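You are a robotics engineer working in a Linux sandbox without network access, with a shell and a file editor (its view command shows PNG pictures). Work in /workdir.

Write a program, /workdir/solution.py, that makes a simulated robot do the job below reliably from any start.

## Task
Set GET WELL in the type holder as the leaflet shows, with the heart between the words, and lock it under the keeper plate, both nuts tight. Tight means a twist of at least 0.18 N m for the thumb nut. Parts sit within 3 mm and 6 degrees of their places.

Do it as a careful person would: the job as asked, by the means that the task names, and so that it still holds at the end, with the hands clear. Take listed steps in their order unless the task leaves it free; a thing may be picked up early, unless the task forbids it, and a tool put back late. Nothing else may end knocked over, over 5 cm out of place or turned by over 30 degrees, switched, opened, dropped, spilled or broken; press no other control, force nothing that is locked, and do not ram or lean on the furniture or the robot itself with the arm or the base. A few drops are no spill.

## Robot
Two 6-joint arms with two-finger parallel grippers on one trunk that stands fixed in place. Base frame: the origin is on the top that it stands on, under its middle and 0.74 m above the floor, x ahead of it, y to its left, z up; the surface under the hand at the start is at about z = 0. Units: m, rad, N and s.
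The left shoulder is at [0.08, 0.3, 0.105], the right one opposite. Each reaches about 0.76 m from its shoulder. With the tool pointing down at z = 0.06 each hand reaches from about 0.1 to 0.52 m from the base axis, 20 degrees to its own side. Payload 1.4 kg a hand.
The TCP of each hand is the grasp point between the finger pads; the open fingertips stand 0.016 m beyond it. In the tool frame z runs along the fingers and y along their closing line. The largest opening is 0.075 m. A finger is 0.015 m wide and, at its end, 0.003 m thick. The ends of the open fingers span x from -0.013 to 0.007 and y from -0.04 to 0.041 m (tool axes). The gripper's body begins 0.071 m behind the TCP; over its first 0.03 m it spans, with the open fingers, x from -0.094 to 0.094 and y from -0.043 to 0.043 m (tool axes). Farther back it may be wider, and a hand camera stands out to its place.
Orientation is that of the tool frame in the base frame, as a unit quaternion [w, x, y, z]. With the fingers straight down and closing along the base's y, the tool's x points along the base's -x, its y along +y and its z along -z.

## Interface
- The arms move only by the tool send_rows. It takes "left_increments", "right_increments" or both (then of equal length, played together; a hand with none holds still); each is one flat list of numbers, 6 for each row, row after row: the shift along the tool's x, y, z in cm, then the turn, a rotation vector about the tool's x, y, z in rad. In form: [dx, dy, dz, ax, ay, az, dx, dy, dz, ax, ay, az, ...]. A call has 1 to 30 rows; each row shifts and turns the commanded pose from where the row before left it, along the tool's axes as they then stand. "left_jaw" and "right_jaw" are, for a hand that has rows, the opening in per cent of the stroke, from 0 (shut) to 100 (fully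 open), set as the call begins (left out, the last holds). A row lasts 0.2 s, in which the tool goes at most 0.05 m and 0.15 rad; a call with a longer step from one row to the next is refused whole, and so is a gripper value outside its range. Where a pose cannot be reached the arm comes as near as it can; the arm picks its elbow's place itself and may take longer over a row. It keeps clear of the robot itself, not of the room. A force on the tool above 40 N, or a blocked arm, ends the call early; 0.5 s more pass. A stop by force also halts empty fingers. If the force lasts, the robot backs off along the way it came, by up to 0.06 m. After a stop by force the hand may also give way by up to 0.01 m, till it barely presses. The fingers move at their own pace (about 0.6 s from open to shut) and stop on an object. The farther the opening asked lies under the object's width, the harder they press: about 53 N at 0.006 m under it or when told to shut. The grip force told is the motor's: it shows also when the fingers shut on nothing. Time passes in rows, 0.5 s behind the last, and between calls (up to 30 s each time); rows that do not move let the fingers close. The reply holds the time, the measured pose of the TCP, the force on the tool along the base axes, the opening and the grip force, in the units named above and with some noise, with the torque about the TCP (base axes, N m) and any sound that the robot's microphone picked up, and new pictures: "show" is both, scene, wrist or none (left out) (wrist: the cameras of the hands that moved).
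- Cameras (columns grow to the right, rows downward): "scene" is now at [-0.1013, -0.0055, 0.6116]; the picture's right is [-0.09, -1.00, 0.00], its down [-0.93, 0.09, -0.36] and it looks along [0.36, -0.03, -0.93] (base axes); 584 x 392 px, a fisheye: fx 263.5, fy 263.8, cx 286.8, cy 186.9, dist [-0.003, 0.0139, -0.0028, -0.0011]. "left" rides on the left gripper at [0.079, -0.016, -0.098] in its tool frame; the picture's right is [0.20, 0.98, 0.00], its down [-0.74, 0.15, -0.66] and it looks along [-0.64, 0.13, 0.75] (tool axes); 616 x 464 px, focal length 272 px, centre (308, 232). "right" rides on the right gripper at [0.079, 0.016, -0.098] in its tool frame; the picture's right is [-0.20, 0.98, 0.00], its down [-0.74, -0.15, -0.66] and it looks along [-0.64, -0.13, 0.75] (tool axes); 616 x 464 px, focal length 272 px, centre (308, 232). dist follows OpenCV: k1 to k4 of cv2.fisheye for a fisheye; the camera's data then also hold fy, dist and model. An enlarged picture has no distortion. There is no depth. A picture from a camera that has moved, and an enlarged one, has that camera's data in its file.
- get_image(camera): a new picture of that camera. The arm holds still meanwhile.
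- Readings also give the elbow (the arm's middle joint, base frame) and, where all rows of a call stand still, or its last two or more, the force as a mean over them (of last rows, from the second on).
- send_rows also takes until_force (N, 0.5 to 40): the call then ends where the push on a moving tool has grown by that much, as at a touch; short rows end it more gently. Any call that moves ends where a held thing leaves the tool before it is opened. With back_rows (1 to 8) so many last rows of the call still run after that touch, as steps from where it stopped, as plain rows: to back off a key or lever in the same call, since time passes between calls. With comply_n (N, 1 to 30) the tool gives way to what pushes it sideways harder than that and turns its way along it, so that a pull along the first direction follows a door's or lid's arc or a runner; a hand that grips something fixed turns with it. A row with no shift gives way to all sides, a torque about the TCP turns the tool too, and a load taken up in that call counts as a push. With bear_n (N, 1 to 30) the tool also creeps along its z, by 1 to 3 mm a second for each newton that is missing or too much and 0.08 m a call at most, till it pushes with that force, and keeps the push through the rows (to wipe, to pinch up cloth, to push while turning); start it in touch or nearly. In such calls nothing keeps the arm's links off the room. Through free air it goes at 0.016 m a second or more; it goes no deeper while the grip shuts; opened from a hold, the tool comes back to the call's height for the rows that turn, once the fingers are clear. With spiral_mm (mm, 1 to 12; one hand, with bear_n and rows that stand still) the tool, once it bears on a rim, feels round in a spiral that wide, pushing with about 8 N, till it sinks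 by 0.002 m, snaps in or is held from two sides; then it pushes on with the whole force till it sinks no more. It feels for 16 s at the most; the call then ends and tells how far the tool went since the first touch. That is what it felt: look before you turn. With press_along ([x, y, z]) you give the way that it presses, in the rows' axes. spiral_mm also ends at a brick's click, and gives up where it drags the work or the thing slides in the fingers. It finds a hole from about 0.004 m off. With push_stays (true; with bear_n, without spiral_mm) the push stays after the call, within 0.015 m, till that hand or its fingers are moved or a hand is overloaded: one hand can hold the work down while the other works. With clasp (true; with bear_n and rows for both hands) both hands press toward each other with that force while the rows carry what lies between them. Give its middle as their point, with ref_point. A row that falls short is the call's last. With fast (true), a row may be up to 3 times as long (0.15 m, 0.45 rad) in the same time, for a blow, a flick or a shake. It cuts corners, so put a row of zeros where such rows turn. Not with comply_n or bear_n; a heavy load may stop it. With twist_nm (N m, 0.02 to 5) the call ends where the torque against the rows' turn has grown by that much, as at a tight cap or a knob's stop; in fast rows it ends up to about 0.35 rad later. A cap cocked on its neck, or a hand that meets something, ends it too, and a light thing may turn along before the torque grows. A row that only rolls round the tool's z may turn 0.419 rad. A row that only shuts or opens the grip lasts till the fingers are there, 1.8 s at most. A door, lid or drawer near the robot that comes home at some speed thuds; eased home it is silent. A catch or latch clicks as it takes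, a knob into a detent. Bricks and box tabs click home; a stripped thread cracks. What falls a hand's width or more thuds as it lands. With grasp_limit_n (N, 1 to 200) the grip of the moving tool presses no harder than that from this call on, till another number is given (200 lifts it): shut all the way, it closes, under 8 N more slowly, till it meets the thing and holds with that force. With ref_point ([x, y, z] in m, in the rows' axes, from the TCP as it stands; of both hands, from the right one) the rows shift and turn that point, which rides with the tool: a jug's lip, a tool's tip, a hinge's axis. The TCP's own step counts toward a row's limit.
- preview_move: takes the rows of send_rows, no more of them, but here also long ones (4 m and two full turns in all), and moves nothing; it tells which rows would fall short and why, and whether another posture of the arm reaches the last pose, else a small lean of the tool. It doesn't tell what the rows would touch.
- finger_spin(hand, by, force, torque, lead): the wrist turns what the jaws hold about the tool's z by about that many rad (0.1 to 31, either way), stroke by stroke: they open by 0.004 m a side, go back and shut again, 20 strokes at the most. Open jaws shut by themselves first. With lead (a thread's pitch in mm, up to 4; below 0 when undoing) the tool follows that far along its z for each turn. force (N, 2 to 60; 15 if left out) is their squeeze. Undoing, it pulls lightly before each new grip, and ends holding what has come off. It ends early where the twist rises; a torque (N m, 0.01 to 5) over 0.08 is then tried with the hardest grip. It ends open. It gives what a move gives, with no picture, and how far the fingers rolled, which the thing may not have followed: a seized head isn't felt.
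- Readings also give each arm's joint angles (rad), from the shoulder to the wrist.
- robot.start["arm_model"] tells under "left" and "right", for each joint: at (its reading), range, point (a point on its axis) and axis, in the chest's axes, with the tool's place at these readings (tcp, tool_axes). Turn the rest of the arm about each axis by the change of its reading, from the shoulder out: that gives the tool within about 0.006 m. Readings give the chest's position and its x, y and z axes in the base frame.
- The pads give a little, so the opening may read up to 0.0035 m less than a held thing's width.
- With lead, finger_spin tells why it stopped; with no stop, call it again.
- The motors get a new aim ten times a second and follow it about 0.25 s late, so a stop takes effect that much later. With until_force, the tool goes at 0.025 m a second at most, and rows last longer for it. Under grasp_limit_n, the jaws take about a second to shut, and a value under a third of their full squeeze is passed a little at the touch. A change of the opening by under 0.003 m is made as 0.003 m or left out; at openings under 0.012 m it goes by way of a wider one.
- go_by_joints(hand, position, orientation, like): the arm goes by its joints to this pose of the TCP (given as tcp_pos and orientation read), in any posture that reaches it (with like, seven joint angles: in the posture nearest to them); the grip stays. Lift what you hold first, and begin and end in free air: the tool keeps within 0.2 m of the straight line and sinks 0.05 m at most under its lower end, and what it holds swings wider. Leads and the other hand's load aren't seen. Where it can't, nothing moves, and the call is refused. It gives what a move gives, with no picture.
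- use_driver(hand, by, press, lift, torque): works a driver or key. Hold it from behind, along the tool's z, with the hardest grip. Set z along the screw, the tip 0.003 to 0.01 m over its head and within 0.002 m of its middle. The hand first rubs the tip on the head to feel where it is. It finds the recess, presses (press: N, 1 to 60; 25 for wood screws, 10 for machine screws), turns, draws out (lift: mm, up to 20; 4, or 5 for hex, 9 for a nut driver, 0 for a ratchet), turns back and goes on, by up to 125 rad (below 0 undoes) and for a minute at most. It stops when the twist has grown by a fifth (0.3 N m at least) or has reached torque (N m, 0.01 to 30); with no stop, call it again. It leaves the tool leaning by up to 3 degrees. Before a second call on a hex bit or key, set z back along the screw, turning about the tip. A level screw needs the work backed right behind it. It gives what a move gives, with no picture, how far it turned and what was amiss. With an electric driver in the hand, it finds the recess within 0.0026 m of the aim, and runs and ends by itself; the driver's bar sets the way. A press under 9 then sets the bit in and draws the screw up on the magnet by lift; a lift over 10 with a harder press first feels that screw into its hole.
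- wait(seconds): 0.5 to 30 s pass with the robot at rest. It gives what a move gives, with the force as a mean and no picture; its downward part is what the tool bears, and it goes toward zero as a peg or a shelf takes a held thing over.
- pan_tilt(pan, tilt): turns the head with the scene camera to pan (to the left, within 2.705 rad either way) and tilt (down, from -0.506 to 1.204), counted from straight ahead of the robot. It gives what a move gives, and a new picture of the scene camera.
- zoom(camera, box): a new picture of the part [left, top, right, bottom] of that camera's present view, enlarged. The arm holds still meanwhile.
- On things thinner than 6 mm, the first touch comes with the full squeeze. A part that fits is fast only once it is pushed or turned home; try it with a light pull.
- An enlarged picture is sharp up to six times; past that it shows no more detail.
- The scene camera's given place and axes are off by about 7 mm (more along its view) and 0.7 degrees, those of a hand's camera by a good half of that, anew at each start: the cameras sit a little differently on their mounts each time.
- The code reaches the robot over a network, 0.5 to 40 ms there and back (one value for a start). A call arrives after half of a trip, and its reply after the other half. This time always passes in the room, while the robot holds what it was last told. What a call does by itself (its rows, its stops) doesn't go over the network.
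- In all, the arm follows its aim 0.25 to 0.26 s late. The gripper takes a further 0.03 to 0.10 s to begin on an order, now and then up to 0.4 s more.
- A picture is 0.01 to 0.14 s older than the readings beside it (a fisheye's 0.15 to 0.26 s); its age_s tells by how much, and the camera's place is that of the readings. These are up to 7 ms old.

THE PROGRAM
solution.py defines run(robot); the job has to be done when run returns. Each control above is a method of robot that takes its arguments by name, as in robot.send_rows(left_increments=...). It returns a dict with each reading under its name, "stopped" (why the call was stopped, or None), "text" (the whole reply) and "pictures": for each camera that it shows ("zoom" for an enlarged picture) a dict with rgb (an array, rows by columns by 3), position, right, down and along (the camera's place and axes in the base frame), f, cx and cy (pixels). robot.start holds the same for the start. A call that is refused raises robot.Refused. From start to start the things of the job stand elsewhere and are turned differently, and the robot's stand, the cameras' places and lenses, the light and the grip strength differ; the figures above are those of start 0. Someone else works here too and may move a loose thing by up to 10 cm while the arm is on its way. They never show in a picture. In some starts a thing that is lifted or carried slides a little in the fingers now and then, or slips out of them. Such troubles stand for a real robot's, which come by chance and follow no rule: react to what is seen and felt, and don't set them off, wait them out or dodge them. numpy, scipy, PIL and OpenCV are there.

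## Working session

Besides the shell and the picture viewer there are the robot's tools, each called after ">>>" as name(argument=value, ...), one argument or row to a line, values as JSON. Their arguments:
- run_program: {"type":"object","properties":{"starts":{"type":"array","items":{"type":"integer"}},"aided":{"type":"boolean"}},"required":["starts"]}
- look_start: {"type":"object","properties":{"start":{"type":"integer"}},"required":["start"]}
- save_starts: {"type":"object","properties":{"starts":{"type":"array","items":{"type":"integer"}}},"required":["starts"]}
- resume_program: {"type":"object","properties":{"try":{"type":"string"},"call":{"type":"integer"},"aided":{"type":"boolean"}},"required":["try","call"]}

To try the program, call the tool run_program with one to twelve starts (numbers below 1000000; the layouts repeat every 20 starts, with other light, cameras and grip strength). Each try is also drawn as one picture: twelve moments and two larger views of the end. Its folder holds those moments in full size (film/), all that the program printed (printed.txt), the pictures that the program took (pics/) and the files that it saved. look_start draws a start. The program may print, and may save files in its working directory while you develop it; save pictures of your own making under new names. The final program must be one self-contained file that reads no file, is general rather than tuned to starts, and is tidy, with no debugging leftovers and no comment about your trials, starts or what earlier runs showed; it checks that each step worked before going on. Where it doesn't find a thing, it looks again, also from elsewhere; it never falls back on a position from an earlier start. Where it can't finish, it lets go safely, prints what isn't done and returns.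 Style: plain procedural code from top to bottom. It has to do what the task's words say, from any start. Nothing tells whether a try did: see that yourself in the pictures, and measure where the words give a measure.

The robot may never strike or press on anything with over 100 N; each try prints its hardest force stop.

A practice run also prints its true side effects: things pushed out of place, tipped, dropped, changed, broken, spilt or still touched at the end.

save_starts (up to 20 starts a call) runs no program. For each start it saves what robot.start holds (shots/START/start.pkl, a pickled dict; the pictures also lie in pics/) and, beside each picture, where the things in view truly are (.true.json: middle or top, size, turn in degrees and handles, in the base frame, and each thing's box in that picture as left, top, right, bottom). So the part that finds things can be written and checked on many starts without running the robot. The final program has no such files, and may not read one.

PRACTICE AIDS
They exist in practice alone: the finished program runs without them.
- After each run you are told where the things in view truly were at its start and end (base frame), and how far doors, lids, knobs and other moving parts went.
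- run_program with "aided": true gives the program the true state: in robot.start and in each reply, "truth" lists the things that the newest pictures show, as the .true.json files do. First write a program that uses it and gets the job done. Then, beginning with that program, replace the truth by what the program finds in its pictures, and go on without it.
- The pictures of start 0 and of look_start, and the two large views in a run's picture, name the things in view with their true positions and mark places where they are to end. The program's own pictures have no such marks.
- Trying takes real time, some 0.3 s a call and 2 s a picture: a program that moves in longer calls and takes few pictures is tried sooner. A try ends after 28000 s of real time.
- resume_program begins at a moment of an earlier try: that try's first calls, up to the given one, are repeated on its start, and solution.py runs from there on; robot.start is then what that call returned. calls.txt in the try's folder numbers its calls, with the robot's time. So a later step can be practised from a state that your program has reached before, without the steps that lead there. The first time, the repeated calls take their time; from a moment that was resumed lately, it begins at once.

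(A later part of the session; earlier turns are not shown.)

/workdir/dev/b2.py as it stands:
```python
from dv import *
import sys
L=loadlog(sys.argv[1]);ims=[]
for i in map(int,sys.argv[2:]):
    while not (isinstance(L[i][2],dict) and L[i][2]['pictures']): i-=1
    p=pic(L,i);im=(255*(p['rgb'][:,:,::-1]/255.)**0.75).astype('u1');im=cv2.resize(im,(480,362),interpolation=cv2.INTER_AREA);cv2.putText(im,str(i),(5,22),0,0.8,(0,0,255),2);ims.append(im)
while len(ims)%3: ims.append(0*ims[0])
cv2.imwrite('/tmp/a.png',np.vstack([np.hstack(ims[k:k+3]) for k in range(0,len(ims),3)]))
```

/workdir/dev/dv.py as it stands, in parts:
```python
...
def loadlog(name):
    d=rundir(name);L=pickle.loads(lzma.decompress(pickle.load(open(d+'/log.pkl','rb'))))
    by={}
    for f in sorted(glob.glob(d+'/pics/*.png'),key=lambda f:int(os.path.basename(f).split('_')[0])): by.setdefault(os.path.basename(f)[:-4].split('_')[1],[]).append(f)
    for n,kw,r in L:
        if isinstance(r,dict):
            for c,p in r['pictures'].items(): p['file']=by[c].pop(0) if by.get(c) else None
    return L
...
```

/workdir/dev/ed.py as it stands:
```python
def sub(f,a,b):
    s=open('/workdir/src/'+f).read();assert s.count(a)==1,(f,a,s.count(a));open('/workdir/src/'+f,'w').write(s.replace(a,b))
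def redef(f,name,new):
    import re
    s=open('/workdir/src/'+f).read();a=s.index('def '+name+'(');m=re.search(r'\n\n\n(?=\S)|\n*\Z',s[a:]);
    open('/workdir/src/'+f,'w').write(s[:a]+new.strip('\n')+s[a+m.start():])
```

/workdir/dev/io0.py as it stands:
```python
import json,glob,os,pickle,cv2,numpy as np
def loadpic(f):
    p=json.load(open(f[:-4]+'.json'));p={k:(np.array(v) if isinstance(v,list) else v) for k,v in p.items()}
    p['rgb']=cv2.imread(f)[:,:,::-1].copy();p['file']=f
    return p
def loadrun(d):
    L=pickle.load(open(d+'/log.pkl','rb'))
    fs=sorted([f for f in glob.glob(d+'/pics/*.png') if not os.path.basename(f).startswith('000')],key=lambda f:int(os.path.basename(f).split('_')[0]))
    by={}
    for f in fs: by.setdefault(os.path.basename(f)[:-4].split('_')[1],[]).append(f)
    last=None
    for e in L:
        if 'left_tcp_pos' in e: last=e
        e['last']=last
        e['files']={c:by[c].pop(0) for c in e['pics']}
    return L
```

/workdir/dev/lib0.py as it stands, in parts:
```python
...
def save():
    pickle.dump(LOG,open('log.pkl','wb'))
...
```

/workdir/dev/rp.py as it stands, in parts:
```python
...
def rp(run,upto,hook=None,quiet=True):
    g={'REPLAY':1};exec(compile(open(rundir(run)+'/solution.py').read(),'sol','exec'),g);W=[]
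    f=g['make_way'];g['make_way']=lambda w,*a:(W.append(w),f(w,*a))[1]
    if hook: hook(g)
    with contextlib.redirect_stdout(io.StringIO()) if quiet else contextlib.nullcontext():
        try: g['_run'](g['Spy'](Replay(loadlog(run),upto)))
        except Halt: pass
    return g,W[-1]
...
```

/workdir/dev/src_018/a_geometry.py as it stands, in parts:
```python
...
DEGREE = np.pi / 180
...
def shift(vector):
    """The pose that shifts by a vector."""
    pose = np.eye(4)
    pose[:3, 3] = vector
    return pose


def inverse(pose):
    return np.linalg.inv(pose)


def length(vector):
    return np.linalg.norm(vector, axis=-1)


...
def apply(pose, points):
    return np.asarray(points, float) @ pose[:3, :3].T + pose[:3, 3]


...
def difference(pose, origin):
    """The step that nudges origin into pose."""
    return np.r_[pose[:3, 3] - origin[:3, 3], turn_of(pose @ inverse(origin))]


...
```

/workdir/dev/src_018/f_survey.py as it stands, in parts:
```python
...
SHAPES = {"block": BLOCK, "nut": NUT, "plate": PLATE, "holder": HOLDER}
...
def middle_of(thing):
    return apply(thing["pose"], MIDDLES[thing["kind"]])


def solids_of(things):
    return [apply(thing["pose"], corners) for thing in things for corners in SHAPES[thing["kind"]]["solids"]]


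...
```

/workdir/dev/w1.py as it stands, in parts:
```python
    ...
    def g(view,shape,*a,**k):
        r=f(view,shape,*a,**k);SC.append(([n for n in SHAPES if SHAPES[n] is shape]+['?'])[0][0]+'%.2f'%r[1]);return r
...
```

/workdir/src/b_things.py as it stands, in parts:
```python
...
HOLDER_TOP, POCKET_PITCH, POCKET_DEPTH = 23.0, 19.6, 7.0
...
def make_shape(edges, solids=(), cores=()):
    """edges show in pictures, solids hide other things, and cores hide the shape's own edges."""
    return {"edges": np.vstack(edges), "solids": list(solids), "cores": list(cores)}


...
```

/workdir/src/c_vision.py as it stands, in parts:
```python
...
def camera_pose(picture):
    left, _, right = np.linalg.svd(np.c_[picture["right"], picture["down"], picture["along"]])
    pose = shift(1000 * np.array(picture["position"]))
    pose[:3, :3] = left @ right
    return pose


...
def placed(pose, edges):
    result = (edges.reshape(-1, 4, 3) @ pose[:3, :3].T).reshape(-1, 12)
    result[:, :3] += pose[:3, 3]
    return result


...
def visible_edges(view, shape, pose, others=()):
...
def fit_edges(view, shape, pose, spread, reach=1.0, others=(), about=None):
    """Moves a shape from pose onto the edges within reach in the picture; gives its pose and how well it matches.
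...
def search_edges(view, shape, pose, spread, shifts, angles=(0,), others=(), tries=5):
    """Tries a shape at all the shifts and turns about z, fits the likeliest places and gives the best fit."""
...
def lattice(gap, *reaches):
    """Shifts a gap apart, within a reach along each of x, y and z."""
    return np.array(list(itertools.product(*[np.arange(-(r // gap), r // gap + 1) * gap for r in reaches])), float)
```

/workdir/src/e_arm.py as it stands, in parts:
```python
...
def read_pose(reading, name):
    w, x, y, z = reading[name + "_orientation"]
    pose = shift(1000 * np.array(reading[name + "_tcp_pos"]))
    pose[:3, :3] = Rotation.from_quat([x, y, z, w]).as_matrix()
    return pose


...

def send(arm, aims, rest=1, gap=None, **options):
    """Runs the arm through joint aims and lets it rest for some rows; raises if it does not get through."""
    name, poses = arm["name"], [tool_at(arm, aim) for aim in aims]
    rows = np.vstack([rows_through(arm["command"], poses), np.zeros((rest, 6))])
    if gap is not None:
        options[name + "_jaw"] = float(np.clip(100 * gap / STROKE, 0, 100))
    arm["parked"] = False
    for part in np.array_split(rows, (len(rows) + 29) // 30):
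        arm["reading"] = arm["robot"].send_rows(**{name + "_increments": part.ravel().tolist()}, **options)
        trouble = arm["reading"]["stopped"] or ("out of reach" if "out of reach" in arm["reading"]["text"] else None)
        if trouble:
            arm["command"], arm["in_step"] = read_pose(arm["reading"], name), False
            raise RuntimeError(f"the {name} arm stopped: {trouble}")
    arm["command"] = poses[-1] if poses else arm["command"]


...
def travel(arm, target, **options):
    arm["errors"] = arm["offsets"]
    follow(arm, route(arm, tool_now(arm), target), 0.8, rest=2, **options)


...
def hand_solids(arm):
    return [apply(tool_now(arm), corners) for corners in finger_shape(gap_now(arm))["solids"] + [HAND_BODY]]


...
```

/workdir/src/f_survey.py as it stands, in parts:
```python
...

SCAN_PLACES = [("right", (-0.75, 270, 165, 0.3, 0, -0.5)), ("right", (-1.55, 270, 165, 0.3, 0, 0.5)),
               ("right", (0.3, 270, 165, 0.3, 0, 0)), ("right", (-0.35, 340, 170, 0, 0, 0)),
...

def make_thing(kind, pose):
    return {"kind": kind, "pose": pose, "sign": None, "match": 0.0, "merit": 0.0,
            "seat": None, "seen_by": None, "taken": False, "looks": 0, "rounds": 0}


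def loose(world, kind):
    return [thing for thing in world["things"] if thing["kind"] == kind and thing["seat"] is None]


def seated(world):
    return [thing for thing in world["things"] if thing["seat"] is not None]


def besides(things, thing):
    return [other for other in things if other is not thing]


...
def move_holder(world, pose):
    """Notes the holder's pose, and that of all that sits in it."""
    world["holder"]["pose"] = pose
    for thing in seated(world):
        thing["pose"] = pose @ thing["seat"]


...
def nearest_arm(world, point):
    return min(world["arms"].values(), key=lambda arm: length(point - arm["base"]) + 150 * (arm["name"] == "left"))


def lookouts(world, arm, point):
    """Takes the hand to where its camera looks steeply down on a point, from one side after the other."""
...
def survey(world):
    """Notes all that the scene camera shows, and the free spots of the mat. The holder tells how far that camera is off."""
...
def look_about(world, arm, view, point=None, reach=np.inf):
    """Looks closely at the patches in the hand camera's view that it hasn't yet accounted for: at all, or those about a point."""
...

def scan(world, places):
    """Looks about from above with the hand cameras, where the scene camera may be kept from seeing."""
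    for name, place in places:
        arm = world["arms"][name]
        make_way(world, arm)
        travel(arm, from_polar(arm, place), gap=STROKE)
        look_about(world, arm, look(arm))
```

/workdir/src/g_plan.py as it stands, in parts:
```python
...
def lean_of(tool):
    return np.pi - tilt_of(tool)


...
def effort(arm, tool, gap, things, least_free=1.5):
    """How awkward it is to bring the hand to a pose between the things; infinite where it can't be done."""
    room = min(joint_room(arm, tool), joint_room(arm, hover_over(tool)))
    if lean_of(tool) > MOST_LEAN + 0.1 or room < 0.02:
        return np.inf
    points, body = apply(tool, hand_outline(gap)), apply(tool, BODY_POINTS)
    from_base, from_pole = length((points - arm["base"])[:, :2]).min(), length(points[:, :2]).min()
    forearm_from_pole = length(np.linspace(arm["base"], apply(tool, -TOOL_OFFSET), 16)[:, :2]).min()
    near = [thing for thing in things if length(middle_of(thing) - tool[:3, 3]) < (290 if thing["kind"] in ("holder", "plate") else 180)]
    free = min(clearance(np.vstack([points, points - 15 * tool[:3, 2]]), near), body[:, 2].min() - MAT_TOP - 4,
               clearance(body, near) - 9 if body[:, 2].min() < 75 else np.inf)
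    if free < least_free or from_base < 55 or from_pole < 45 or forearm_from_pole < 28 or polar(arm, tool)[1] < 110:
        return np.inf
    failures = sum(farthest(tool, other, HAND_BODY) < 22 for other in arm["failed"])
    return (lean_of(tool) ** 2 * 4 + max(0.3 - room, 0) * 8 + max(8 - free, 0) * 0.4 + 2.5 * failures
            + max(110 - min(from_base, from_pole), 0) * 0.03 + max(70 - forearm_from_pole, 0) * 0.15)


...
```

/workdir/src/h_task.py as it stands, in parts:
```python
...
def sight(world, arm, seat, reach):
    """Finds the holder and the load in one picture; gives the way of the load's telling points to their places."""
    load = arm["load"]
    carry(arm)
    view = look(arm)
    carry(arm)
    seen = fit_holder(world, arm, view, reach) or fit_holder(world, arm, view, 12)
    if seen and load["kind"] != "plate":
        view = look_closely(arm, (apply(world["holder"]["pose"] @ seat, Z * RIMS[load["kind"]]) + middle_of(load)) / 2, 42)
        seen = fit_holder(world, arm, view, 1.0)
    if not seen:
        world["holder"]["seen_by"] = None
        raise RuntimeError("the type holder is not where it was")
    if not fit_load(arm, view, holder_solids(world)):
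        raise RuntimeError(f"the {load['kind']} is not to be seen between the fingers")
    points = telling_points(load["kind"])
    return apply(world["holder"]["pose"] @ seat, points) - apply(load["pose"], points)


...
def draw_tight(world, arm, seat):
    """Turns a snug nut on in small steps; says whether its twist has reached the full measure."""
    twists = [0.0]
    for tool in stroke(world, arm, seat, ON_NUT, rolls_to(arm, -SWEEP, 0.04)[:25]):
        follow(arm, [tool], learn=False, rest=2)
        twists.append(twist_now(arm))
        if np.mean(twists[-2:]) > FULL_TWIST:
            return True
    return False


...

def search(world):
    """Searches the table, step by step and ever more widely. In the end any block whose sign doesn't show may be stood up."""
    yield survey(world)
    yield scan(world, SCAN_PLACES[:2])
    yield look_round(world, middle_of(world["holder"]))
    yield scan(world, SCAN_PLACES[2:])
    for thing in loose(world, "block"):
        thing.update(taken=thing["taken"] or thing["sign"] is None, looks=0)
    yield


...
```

```bash
cd /workdir; grep -v '^$' runs/020_start22/printed.txt | cut -c1-230 | awk -F'[][]' '$2>=930 && $2<1003'; cd dev; python - <<'E'
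from dv import *
L=loadlog('020_start22')
for j in range(803,822):
    r=L[j][2];print(j,L[j][0],len(L[j][1].get('left_increments',[]))//6,r.get('left_joint angles'),r.get('left_tcp_pos'),r.get('left_finger_gap'),r.get('left_force'),r.get('left_ft_torque'),r.get('stopped'))
E
python b2.py 020_start22 936 942 951 966 978 993
```

```text
[930]  picked 15 gap 26.6 held off [ 1.  -0.1 -2.4] [-0.4  0.2 -0. ] True n0.79 n0.79 n0.79
[934]   sight [-13.1   6.3 -30.9] max 14.6 held off [ 1.2 -0.  -2.7] [-0.7  0.3 -0. ] (311.6 -54.8 23.2 yaw -84.1 tilt 0.2) h0.65 h0.74 n0.76 F [0.9, 0.3, -0.1]
[938]   sight [  1.5  -1.2 -31.3] max 1.9 held off [ 1.3 -0.1 -2.8] [-0.7  0.2 -0. ] (311.5 -55.3 23.0 yaw -84.0 tilt 0.2) h0.81 h0.70 n0.79 F [0.9, 0.5, -0.8]
[941]   sight [ 0.8 -0.8 -9.9] max 1.2 held off [ 1.2 -0.1 -2.6] [-0.8 -0.1 -0. ] (311.5 -54.9 23.1 yaw -84.0 tilt 0.1) h0.84 h0.68 n0.80 F [0.3, -0.4, 1.3]
[944]   sight [ 0.7  1.3 -5.3] max 1.5 held off [ 1.1 -0.1 -2.5] [-0.7 -0.1  0. ] (311.6 -56.0 23.1 yaw -84.0 tilt 0.1) h0.81 h0.64 n0.81 F [-0.4, 1.5, 7.1]
[947]   sight [-1.4 -0.2 -5.2] max 1.4 held off [ 1.3 -0.  -2.7] [-0.6  0.1 -0. ] (311.5 -54.7 23.1 yaw -84.0 tilt 0.0) h0.83 h0.68 n0.79 F [0.9, 1.4, 6.9]
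[950]   sight [ 0.7  0.8 -5.3] max 1.1 held off [ 1.2 -0.1 -2.5] [-0.6 -0.1  0. ] (311.7 -56.3 23.1 yaw -84.0 tilt 0.1) h0.81 h0.66 n0.79 F [0.3, 0.7, 6.2]
[953]   sight [ 1.6  1.5 -5.2] max 2.2 held off [ 1.3 -0.  -2.6] [-0.6 -0.1  0. ] (311.8 -57.0 23.1 yaw -84.0 tilt 0.1) h0.82 h0.65 n0.83 F [0.6, 0.9, 6.6]
[956]   sight [ 2.8  1.2 -5.2] max 3.1 held off [ 1.3 -0.  -2.6] [-0.5 -0.3  0. ] (311.8 -57.3 23.1 yaw -84.0 tilt 0.2) h0.82 h0.66 n0.80 F [1.0, -0.5, 6.1]
[959]   sight [-0.7  0.6 -5.4] max 0.9 held off [ 1.2 -0.1 -2.4] [-0.5 -0.6  0. ] (311.7 -56.4 23.1 yaw -84.0 tilt 0.2) h0.82 h0.68 n0.81 F [-0.5, 0.3, 6.3]
[962]   sight [ 0.4  0.3 -5.5] max 0.5 held off [ 1.1 -0.1 -2.3] [-0.5 -0.5  0. ] (311.7 -56.4 23.1 yaw -84.0 tilt 0.1) h0.82 h0.68 n0.82 F [0.4, 0.6, 7.3]
[965]   sight [-0.6  0.6 -5.5] max 0.9 held off [ 1.2 -0.  -2.3] [-0.4 -0.6  0. ] (311.7 -56.4 23.1 yaw -84.0 tilt 0.1) h0.82 h0.69 n0.80 F [-0.3, 0.5, 7.1]
[968]   sight [-0.3 -0.1 -5.3] max 0.4 held off [ 1.3 -0.  -2.5] [-0.5 -0.5  0. ] (311.7 -56.4 23.1 yaw -84.0 tilt 0.1) h0.81 h0.67 n0.80 F [-0.2, 0.5, 7.2]
[971]   sight [-0.7 -0.1 -5.2] max 0.8 held off [ 1.4 -0.  -2.6] [-0.5 -0.4  0. ] (311.7 -56.3 23.1 yaw -84.0 tilt 0.1) h0.82 h0.66 n0.80 F [-0.4, 0.6, 6.5]
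[974]   sight [-0.4 -0.6 -5.2] max 0.7 held off [ 1.4 -0.  -2.5] [-0.5 -0.6  0. ] (311.7 -56.4 23.1 yaw -84.0 tilt 0.1) h0.81 h0.66 n0.81 F [0.4, 0.3, 7.4]
[977]   sight [-0.4  0.4 -5.2] max 0.6 held off [ 1.4  0.  -2.5] [-0.4 -0.5  0. ] (311.7 -56.5 23.1 yaw -84.0 tilt 0.1) h0.81 h0.68 n0.84 F [0.4, 0.7, 6.7]
[980]   sight [-0.6  0.3 -5.4] max 0.6 held off [ 1.3 -0.  -2.4] [-0.4 -0.7  0. ] (311.7 -56.5 23.1 yaw -84.0 tilt 0.2) h0.82 h0.68 n0.83 F [-0.4, -0.4, 7.0]
[981] freed None
[985]   sight [  6.9  -0.4 -32. ] max 7.0 held off [ 1.3 -0.  -2.4] [-0.3 -0.7  0. ] (312.5 -63.3 23.2 yaw -84.0 tilt 0.0) h0.60 h0.89 n0.80 F [0.5, 0.6, -0.2]
[989]   sight [  3.5   1.4 -31. ] max 3.8 held off [ 1.3 -0.  -2.4] [-0.3 -0.7  0. ] (312.4 -63.3 23.2 yaw -84.0 tilt 0.1) h0.90 h0.88 n0.79 F [0.2, 0.1, 0.1]
[992]   sight [-1.7 -1.1 -9.5] max 2.0 held off [ 1.3 -0.  -2.3] [-0.3 -0.8  0. ] (312.4 -63.3 23.1 yaw -84.0 tilt 0.1) h0.92 h0.86 n0.78 F [0.7, 1.5, 1.3]
[995]   sight [-2.   0.3 -5.5] max 2.1 held off [ 1.2 -0.  -2.3] [-0.4 -0.8  0. ] (312.4 -63.3 23.2 yaw -84.0 tilt 0.1) h0.91 h0.87 n0.83 F [0.2, 1.2, 8.0]
[998]   sight [ 0.3  0.2 -1.8] max 0.5 held off [ 0.6 -0.1 -2.2] [-1.   1.3 -0. ] (312.4 -63.3 23.2 yaw -84.0 tilt 0.1) h0.92 h0.85 n0.78 F [1.3, -0.2, 0.8]
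[1000]   turn False h 5.0 T [-0.08, -0.06, 0.06] gf 56.9 roll -1.73
803 zoom 0 None None None None None None
804 send_rows 2 [0.714, 0.302, 0.0, 1.735, 1.094, 1.587, 1.759] [0.3018, 0.0371, 0.0595] 0.0418 [1.0, -2.5, 0.4] [0.03, 0.03, -0.05] None
805 send_rows 2 [0.717, 0.302, 0.0, 1.737, 1.093, 1.585, 1.759] [0.3004, 0.0359, 0.0591] 0.0418 [1.7, -1.1, 0.2] [0.01, 0.02, -0.03] None
806 send_rows 2 [0.714, 0.302, 0.0, 1.737, 1.108, 1.588, 1.759] [0.2986, 0.0397, 0.0588] 0.0418 [1.2, -0.3, 0.0] [-0.04, 0.0, 0.01] None
807 send_rows 2 [0.714, 0.302, 0.0, 1.738, 1.101, 1.585, 1.759] [0.2995, 0.0384, 0.0588] 0.0418 [0.6, -0.9, -0.3] [0.0, 0.01, -0.06] None
808 send_rows 4 [0.714, 0.302, 0.0, 1.738, 1.094, 1.587, 1.761] [0.3012, 0.0371, 0.059] 0.027 [2.2, -1.1, 1.0] [0.04, 0.0, -0.04] None
809 send_rows 16 [0.785, 0.506, 0.0, 1.45, 1.18, 1.583, 0.426] [0.3027, 0.0348, 0.059] 0.0266 [1.5, 0.7, 1.3] [0.0, 0.01, -0.08] stopped in row 13 (left hand): the torque grew by the amount asked; the commanded pose is now the measured one
810 send_rows 4 [0.785, 0.504, 0.0, 1.45, 1.18, 1.585, 0.445] [0.3025, 0.0342, 0.0589] 0.0418 [0.9, 0.1, 0.1] [-0.05, 0.02, 0.01] None
811 go_by_joints 0 [0.785, 0.506, 0.0, 1.45, 1.18, 1.585, 0.445] [0.3026, 0.0343, 0.0588] 0.0418 [0.5, 1.6, 0.2] [0.02, 0.02, -0.01] None
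812 send_rows 13 [0.712, 0.284, 0.0, 1.766, 1.079, 1.585, 1.745] [0.2982, 0.0402, 0.0581] 0.0418 [1.0, -0.8, 0.2] [0.02, 0.0, -0.02] None
813 get_image 0 None None None None None None
814 zoom 0 None None None None None None
815 send_rows 2 [0.714, 0.284, 0.0, 1.763, 1.075, 1.587, 1.756] [0.2995, 0.039, 0.0583] 0.0418 [-0.5, 2.2, 0.3] [-0.05, 0.0, -0.02] None
816 send_rows 2 [0.714, 0.286, 0.0, 1.756, 1.061, 1.585, 1.758] [0.3035, 0.0353, 0.0603] 0.0418 [-0.6, 0.3, -0.8] [0.0, 0.02, -0.01] None
817 send_rows 2 [0.714, 0.288, 0.0, 1.782, 1.068, 1.585, 1.758] [0.2965, 0.0413, 0.0527] 0.0418 [0.0, -0.3, 0.8] [0.0, -0.01, -0.02] None
818 send_rows 4 [0.714, 0.29, 0.0, 1.782, 1.072, 1.587, 1.759] [0.2957, 0.0418, 0.0521] 0.0518 [-0.4, 0.4, 0.5] [-0.06, 0.01, -0.02] None
819 send_rows 4 [0.714, 0.257, 0.0, 1.637, 1.243, 1.587, 1.761] [0.2963, 0.0413, 0.0991] 0.0518 [-0.4, 0.5, -0.1] [-0.02, 0.03, 0.06] None
820 send_rows 5 [0.716, 0.274, 0.0, 1.602, 1.255, 1.587, 1.766] [0.3008, 0.0371, 0.1017] 0.0428 [-1.3, 1.4, -1.1] [-0.01, -0.02, 0.02] None
821 get_image 0 None None None None None None
```

```bash
cd /workdir/dev; python - <<'E'
from ed import *
s=open('/workdir/src/f_survey.py').read()
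a=s.index('SCAN_PLACES = ');b=s.index('\n\n\ndef make_thing')
s=s[:a]+'''BEHIND_ARM = [(160, -420, 20), (200, -300, 20), (150, -170, 20)]
OVER_TABLE = [(250, -550, 20), (370, -400, 20), (380, -150, 20), (190, 0, 20), (380, 100, 20), (200, 200, 20), (260, 400, 20)]'''+s[b:]
open('/workdir/src/f_survey.py','w').write(s)
redef('f_survey.py','look_round','''
def look_round(world, point, sides):
    """Looks about a point with a hand camera, from so many sides."""
    arm = nearest_arm(world, point)
    for view in itertools.islice(lookouts(world, arm, point), sides):
        look_about(world, arm, view)
''')
s=open('/workdir/src/f_survey.py').read()
a=s.index('def scan(');s=s[:a].rstrip('\n')+'\n\n\n'
open('/workdir/src/f_survey.py','w').write(s)
redef('h_task.py','search','''
def search(world):
    """Searches the table, step by step and ever more widely. In the end any block whose sign doesn't show may be stood up."""
    yield survey(world)
    for point, sides in [(point, 1) for point in BEHIND_ARM] + [(middle_of(world["holder"]), 3)] + [(point, 1) for point in OVER_TABLE]:
        yield look_round(world, np.array(point, float), sides)
    for thing in loose(world, "block"):
        thing.update(taken=thing["taken"] or thing["sign"] is None, looks=0)
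    yield
''')
redef('f_survey.py','fit_holder','''
def filled_holder(world, view):
    """The shape of the holder with the blocks and the plate that sit in it, as a camera sees them past one another."""
    parts, back = [world["holder"]] + seated(world), inverse(world["holder"]["pose"])
    return make_shape([placed(back @ part["pose"], visible_edges(view, SHAPES[part["kind"]], part["pose"], solids_of(besides(parts, part))))
                       for part in parts if part["kind"] != "nut"])


def fit_holder(world, arm, view, reach):
    """Finds the holder in a picture within a reach of where it was; says whether it is there."""
    holder, shape = world["holder"], filled_holder(world, view)
    others = hand_solids(arm) + solids_of([arm["load"]] if arm["load"] else [])
    spread, reach = [3, 3, 1, 0.005, 0.005, 0.02], reach if holder["seen_by"] == arm["name"] else max(reach, 18)
    if reach > 5:
        pose, score = search_edges(view, shape, holder["pose"], [20, 20, 1.5, 0.006, 0.006, 0.05],
                                   lattice(2.5, reach, reach, 0), np.arange(-2, 3) * DEGREE, others, 6)
        pockets_off = [pose @ shift(X * count * POCKET_PITCH) for count in (-2, -1, 1, 2)]
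        rival = max(fit_edges(view, shape, other, spread, 1.5, others)[1] for other in pockets_off)
    else:
        (pose, score), rival = fit_edges(view, shape, holder["pose"], spread, reach, others), 0
    seen = score > max(0.5, rival - 0.05)
    if seen:
        holder["seen_by"] = arm["name"]
        move_holder(world, pose)
    return seen
''')
sub('g_plan.py','return (lean_of(tool) ** 2 * 4 + max','return (4 * lean_of(tool) ** 2 + 12 * max(lean_of(tool) - 0.45, 0) + max')
E
cat > c1.py <<'E'
"""replay a run with its own code; at each fit_holder compare with the new code's"""
from rp import *
import copy
run=sys.argv[1];upto=int(sys.argv[2]);out=[]
new_fit=fit_holder
def hook(g):
    old=g['fit_holder']
    def f(w,a,v,reach):
        th=[dict(t) for t in w['things']];w2={**w,'things':th,'holder':[t for t in th if t['kind']=='holder'][0]}
        sc=[];fe=globals()['fit_edges']
        n=new_fit(w2,a,v,reach);r=old(w,a,v,reach)
        p1,p2=w['holder']['pose'],w2['holder']['pose']
        at=apply(inverse(p1),g['tool_now'](a)[:3,3]);at=np.r_[np.clip(at[0],-104,104),0,0]
        sh=filled_holder(w2,v);oth=hand_solids(a)+solids_of([a['load']] if a['load'] else [])
        out.append((len(g['LOG'])-1,len(seated(w)),reach,r,n,*((apply(p2,at)-apply(p1,at))@p1[:3,:3]),fit_edges(v,sh,p2,[.1]*3+[.001]*3,.3,oth)[1]))
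        return r
    g['fit_holder']=f
rp(run,upto,hook)
o=np.array(out,float);np.save('/tmp/c1_%s.npy'%run,o)
for r in o:
    if abs(r[5:8]).max()>.6 or r[3]!=r[4]: print(r.round(2))
for k in range(12):
    m=(o[:,1]==k)&(o[:,2]==1)
    if m.any(): print(k,m.sum(),np.median(o[m,5:8],0).round(2),np.median(abs(o[m,5:8]),0).round(2),o[m,8].min().round(2),o[m,8].mean().round(2))
E
(timeout 560 python c1.py 020_start22 1005 > /tmp/c1a.txt 2>&1 &  timeout 560 python c1.py 020_start26 640 > /tmp/c1b.txt 2>&1; wait); cat /tmp/c1a.txt /tmp/c1b.txt
```

```text
[574.     6.     1.     1.     1.    -0.6   -0.15  -1.08   0.69]
[933.    10.     8.     1.     1.     9.77   0.12   0.3    0.83]
[952.    10.     2.5    1.     1.    -1.13   0.11  -0.04   0.78]
[953.    10.     1.     1.     0.    -0.2    0.02  -0.25   0.49]
[961.    10.     2.5    1.     1.    -0.98   0.1   -0.05   0.78]
[973.    10.     2.5    1.     1.    -0.84   0.12  -0.07   0.77]
[1004.     10.      1.      1.      1.     -1.12    0.43    2.04    0.65]
0 5 [-0.  0.  0.] [0. 0. 0.] 0.73 0.86
1 5 [0.03 0.03 0.01] [0.03 0.03 0.01] 0.78 0.86
2 5 [0.07 0.02 0.04] [0.07 0.02 0.04] 0.79 0.86
3 4 [ 0.08  0.02 -0.01] [0.08 0.02 0.03] 0.78 0.84
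4 4 [ 0.02 -0.02 -0.13] [0.03 0.02 0.13] 0.76 0.84
5 4 [-0.01 -0.03 -0.09] [0.01 0.03 0.09] 0.71 0.81
6 4 [-0.01 -0.05 -0.16] [0.02 0.05 0.16] 0.69 0.83
7 7 [ 0.   -0.04 -0.14] [0.02 0.04 0.14] 0.7 0.84
8 8 [ 0.18 -0.05 -0.06] [0.18 0.05 0.08] 0.77 0.81
9 5 [-0.02  0.07 -0.03] [0.02 0.07 0.04] 0.66 0.77
10 37 [0.05 0.01 0.04] [0.1  0.02 0.05] 0.49 0.69
[405.     8.     1.     1.     1.    -0.6   -0.09   0.14   0.8 ]
[430.     8.     8.     1.     1.    -0.39   0.07   0.76   0.81]
[432.     8.     2.5    1.     1.    -0.32   0.26   0.65   0.84]
[439.     8.     2.5    1.     1.    -0.37   0.3    0.85   0.62]
[467.     9.     2.5    1.     1.     0.16  -0.51  -0.75   0.82]
[470.     9.     2.5    1.     1.     0.2   -0.55  -0.96   0.81]
[471.     9.     1.     1.     1.     0.18  -0.31  -0.69   0.78]
[477.     9.     1.     1.     0.     0.86  -0.01   1.33   0.27]
[481.    10.     1.     1.     1.     0.58  -0.49  -1.62   0.75]
[490.    10.     2.5    1.     1.     0.16  -0.66  -0.38   0.85]
[499.    10.     2.5    1.     1.     0.15  -0.68  -0.37   0.85]
[508.    10.     2.5    1.     1.     0.14  -0.64  -0.33   0.85]
[517.    10.     2.5    1.     1.     0.11  -0.66  -0.34   0.86]
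[535.    10.     2.5    1.     1.     0.12  -0.62  -0.29   0.85]
[544.    10.     2.5    1.     1.     0.16  -0.61  -0.36   0.85]
[553.    10.     2.5    1.     1.     0.13  -0.64  -0.3    0.84]
[562.    10.     2.5    1.     1.     0.09  -0.63  -0.21   0.85]
[571.    10.     2.5    1.     1.     0.1   -0.64  -0.25   0.84]
0 4 [-0.  0.  0.] [0. 0. 0.] 0.83 0.87
1 5 [0.04 0.02 0.04] [0.04 0.02 0.04] 0.72 0.82
2 4 [0.02 0.01 0.03] [0.02 0.02 0.06] 0.31 0.7
3 4 [-0.02 -0.05  0.08] [0.02 0.05 0.08] 0.4 0.73
4 4 [-0.01 -0.02 -0.13] [0.02 0.02 0.13] 0.7 0.8
5 4 [0.01 0.01 0.01] [0.02 0.02 0.04] 0.33 0.7
6 4 [-0.01 -0.02 -0.11] [0.02 0.03 0.15] 0.4 0.74
7 4 [-0.01 -0.02 -0.14] [0.01 0.02 0.14] 0.76 0.84
8 8 [-0.3  -0.06  0.08] [0.37 0.07 0.09] 0.71 0.75
9 4 [ 0.11 -0.05 -0.19] [0.11 0.05 0.48] 0.27 0.64
10 14 [-0.    0.01 -0.27] [0.02 0.03 0.27] 0.68 0.7
```

```bash
cd /workdir/dev; python - <<'E'
from ed import *
redef('f_survey.py','fit_holder','''
def fit_holder(world, arm, view, reach):
    """Finds the holder in a picture, most likely within a reach of where it was; says whether it is there."""
    holder, shape = world["holder"], filled_holder(world, view)
    others = hand_solids(arm) + solids_of([arm["load"]] if arm["load"] else [])
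    spread, reach = [3, 3, 1, 0.005, 0.005, 0.02], reach if holder["seen_by"] == arm["name"] else max(reach, 18)
    (pose, score), rival = fit_edges(view, shape, holder["pose"], spread, min(reach, 2.5), others), 0
    if reach > 5 or score < 0.65:
        reach = max(4 * reach, 5) if reach < 5 else reach
        found = search_edges(view, shape, holder["pose"], [20, 20, 1.5, 0.006, 0.006, 0.05],
                             lattice(min(reach / 5, 2.5), reach, reach, 0), np.arange(-2, 3) * DEGREE, others, 6)
        pose, score = found if found[1] > score else (pose, score)
        pockets_off = [pose @ shift(X * count * POCKET_PITCH) for count in (-2, -1, 1, 2)]
        rival = max(fit_edges(view, shape, other, spread, 1.5, others)[1] for other in pockets_off)
    seen = score > max(0.5, rival - 0.05)
    if seen:
        holder["seen_by"] = arm["name"]
        move_holder(world, pose)
    return seen
''')
sub('h_task.py','seen = fit_holder(world, arm, view, reach) or fit_holder(world, arm, view, 12)','seen = fit_holder(world, arm, view, reach)')
E
sed -i 's/if abs(r\[5:8\]).max()>.6 or/if abs(r[5:8]).max()>.75 or r[8]<.62 or/' c1.py
(timeout 560 python c1.py 020_start28 360 > /tmp/c1a.txt 2>&1 &  timeout 560 python c1.py 020_start26 490 > /tmp/c1b.txt 2>&1; wait); cat /tmp/c1a.txt /tmp/c1b.txt
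```

```text
[226.     2.     1.     1.     0.    -0.46  -0.86   0.29   0.29]
[353.     4.     1.     0.     1.    -1.03   1.43  -0.1    0.75]
0 4 [-0.  0.  0.] [0. 0. 0.] 0.71 0.82
1 5 [-0.   -0.   -0.01] [0.01 0.01 0.01] 0.67 0.79
2 6 [-0.04 -0.03 -0.09] [0.04 0.03 0.13] 0.29 0.73
3 4 [-0.05 -0.04 -0.23] [0.05 0.04 0.23] 0.77 0.82
4 8 [-0.09 -0.03 -0.19] [0.09 0.03 0.19] 0.75 0.82
[72.    0.    8.    1.    1.    1.26 -0.31 -0.9   0.81]
[181.     2.     1.     0.     1.    -0.07  -1.22  -0.07   0.72]
[214.     3.     1.     0.     1.     0.15  -1.25   0.02   0.82]
[284.     5.     1.     0.     0.     0.     0.     0.     0.33]
[354.     6.     1.     0.     1.     0.1   -1.09  -0.25   0.78]
[430.     8.     8.     1.     1.    -0.39   0.06   0.75   0.81]
[439.     8.     2.5    1.     1.    -0.45   0.33   1.03   0.62]
[470.     9.     2.5    1.     1.     0.2   -0.55  -0.96   0.81]
[477.     9.     1.     1.     1.     0.32  -0.95   1.26   0.59]
[481.    10.     1.     1.     1.     0.58  -0.49  -1.62   0.75]
0 4 [-0.  0.  0.] [0. 0. 0.] 0.83 0.87
1 5 [0.04 0.02 0.04] [0.04 0.02 0.04] 0.72 0.82
2 4 [ 0.02 -0.01 -0.01] [0.04 0.03 0.07] 0.72 0.8
3 4 [-0.02 -0.06  0.08] [0.05 0.06 0.08] 0.82 0.84
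4 4 [-0.01 -0.02 -0.13] [0.02 0.02 0.13] 0.7 0.8
5 4 [0.01 0.01 0.01] [0.02 0.02 0.04] 0.33 0.7
6 4 [ 0.02 -0.05 -0.23] [0.04 0.05 0.23] 0.78 0.84
7 4 [-0.01 -0.02 -0.14] [0.01 0.02 0.14] 0.76 0.84
8 8 [-0.3  -0.06  0.08] [0.37 0.07 0.09] 0.71 0.75
9 4 [ 0.11 -0.18 -0.19] [0.11 0.18 0.48] 0.59 0.72
10 1 [ 0.58 -0.49 -1.62] [0.58 0.49 1.62] 0.75 0.75
```

```bash
cd /workdir/dev; python b2.py 020_start26 283 284 181 214 477 481; python - <<'E'
from dv import *
L=loadlog('020_start26')
for j in range(279,286):
    r=L[j][2];print(j,L[j][0],len(L[j][1].get('right_increments',[]))//6,r.get('time'),r.get('right_tcp_pos'),[(c,p.get('age_s'),p['position']) for c,p in r['pictures'].items()], list(r.keys())[:6] if j>282 else '')
E
```

```text
279 zoom 0 None None [('zoom', 0.027, array([ 0.286, -0.091,  0.146]))] 
280 send_rows 4 349.7 [0.2869, -0.172, 0.0473] [] 
281 send_rows 4 351.2 [0.2871, -0.1724, 0.0458] [] 
282 send_rows 4 352.5 [0.2865, -0.1732, 0.0898] [] 
283 get_image 0 None None [('right', 0.037, array([ 0.286, -0.094,  0.188]))] ['stopped', 'text', 'taken', 'pictures']
284 zoom 0 None None [('zoom', 0.03, array([ 0.286, -0.094,  0.188]))] ['stopped', 'text', '3.54 times; it has an f, cx and cy of its own', 'pictures']
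285 preview_move 15 None None [] ['stopped', 'text', 'every row is in reach', 'pictures']
```

View /tmp/a.png

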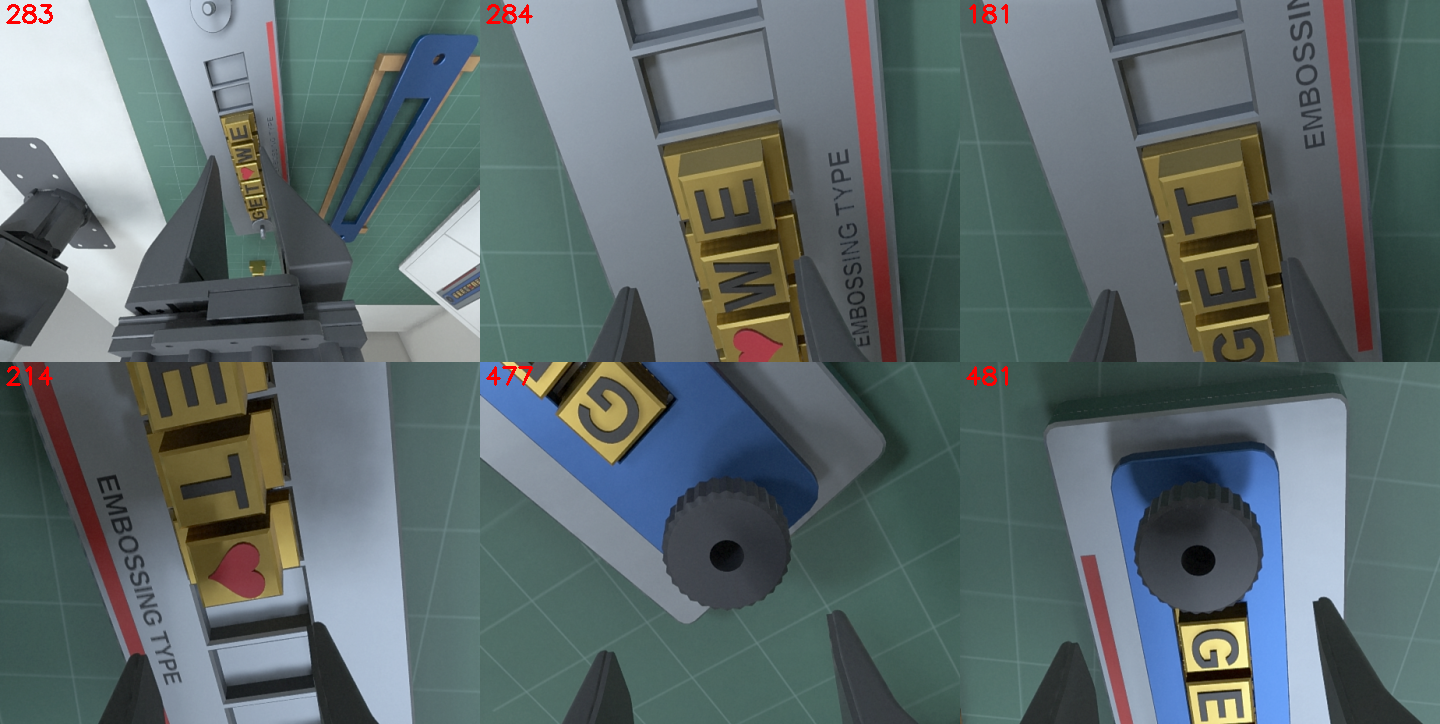

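```bash
cd /workdir/dev; cat > c2.py <<'E'
from dv import *
D=[]
for run in sys.argv[1:]:
    L=loadlog(run);M={h:inverse(read_pose(L[0][2],h))@camera_pose(L[0][2]['pictures'][h]) for h in ('left','right')}
    last=None;k=0
    for i,(n,kw,r) in enumerate(L):
        if not isinstance(r,dict): continue
        if 'right_tcp_pos' in r: last=r;k=0;kwl=kw
        elif n in('get_image','zoom') and kw['camera']!='scene':
            h=kw['camera'];p=list(r['pictures'].values())[0];T=camera_pose(p)@inverse(M[h]);d=difference(T,read_pose(last,h))
            inc=np.array(kwl.get(h+'_increments',[0]*6)).reshape(-1,6);z=0
            while z<len(inc) and not inc[-1-z].any(): z+=1
            D.append((i,k,z,length(d[:3]),length(d[3:])*1e3));k+=1
            if run=='020_start26' and i in (283,284,180,181,213,214): print(i,d[:3].round(2),(d[3:]*1e3).round(1),p['f'],p['cx'],p['cy'])
D=np.array(D)
for z in (1,2,4):
  for k in (0,1,2):
    m=(D[:,1]==k)&(D[:,2]==z)
    if m.any(): print('rest',z,'pic',k,m.sum(),np.percentile(D[m,3],[50,90,99]).round(2),np.percentile(D[m,4],[50,90,99]).round(1))
E
python c2.py 020_start26 020_start22 020_start28
```

```text
180 [-0.27  0.42 -0.08] [-2.4 -2.9 -1.7] 271.7 308.0 232.0
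181 [-0.98  0.29 -0.07] [-2.7 -0.2 -1.1] 1000.7 322.7 493.5
213 [ 0.06 -0.67 -0.31] [-3.4  4.9 -0.8] 271.7 308.0 232.0
214 [-0.58 -1.12 -0.33] [-4.9  7.4 -0.7] 977.4 306.2 492.8
283 [-0.25  0.48  0.41] [-3.3 -2.5 -1.6] 271.7 308.0 232.0
284 [-1.11  0.27  0.4 ] [-4.4  0.4 -1.3] 962.5 316.9 485.3
rest 1 pic 0 208 [0.53 0.87 1.1 ] [2.4 4.6 6.4]
rest 1 pic 1 80 [0.76 1.08 1.28] [5.4 8.1 9.2]
rest 2 pic 0 257 [0.48 0.8  1.07] [2.2 4.6 6.1]
rest 2 pic 1 201 [0.49 0.79 1.09] [2.2 4.6 6.3]
rest 2 pic 2 18 [0.5  0.73 1.36] [2.  4.  4.4]
```

```bash
cd /workdir/dev; python - <<'E'
from ed import *
sub('e_arm.py','def send(arm, aims, rest=1, gap=None, **options):','def send(arm, aims, rest=2, gap=None, **options):')
import re
for f in ('e_arm.py','h_task.py'):
    s=open('/workdir/src/'+f).read();s=s.replace(', rest=2)',')').replace(', rest=2, **options)',', **options)');open('/workdir/src/'+f,'w').write(s)
E
grep -n 'rest=' ../src/*; cd ..; ./build.sh dev/w1.py
```

```text
../src/e_arm.py:97:def send(arm, aims, rest=2, gap=None, **options):
../src/e_arm.py:233:    send(arm, [], rest=4, gap=gap, **options)
2102 solution.py
```

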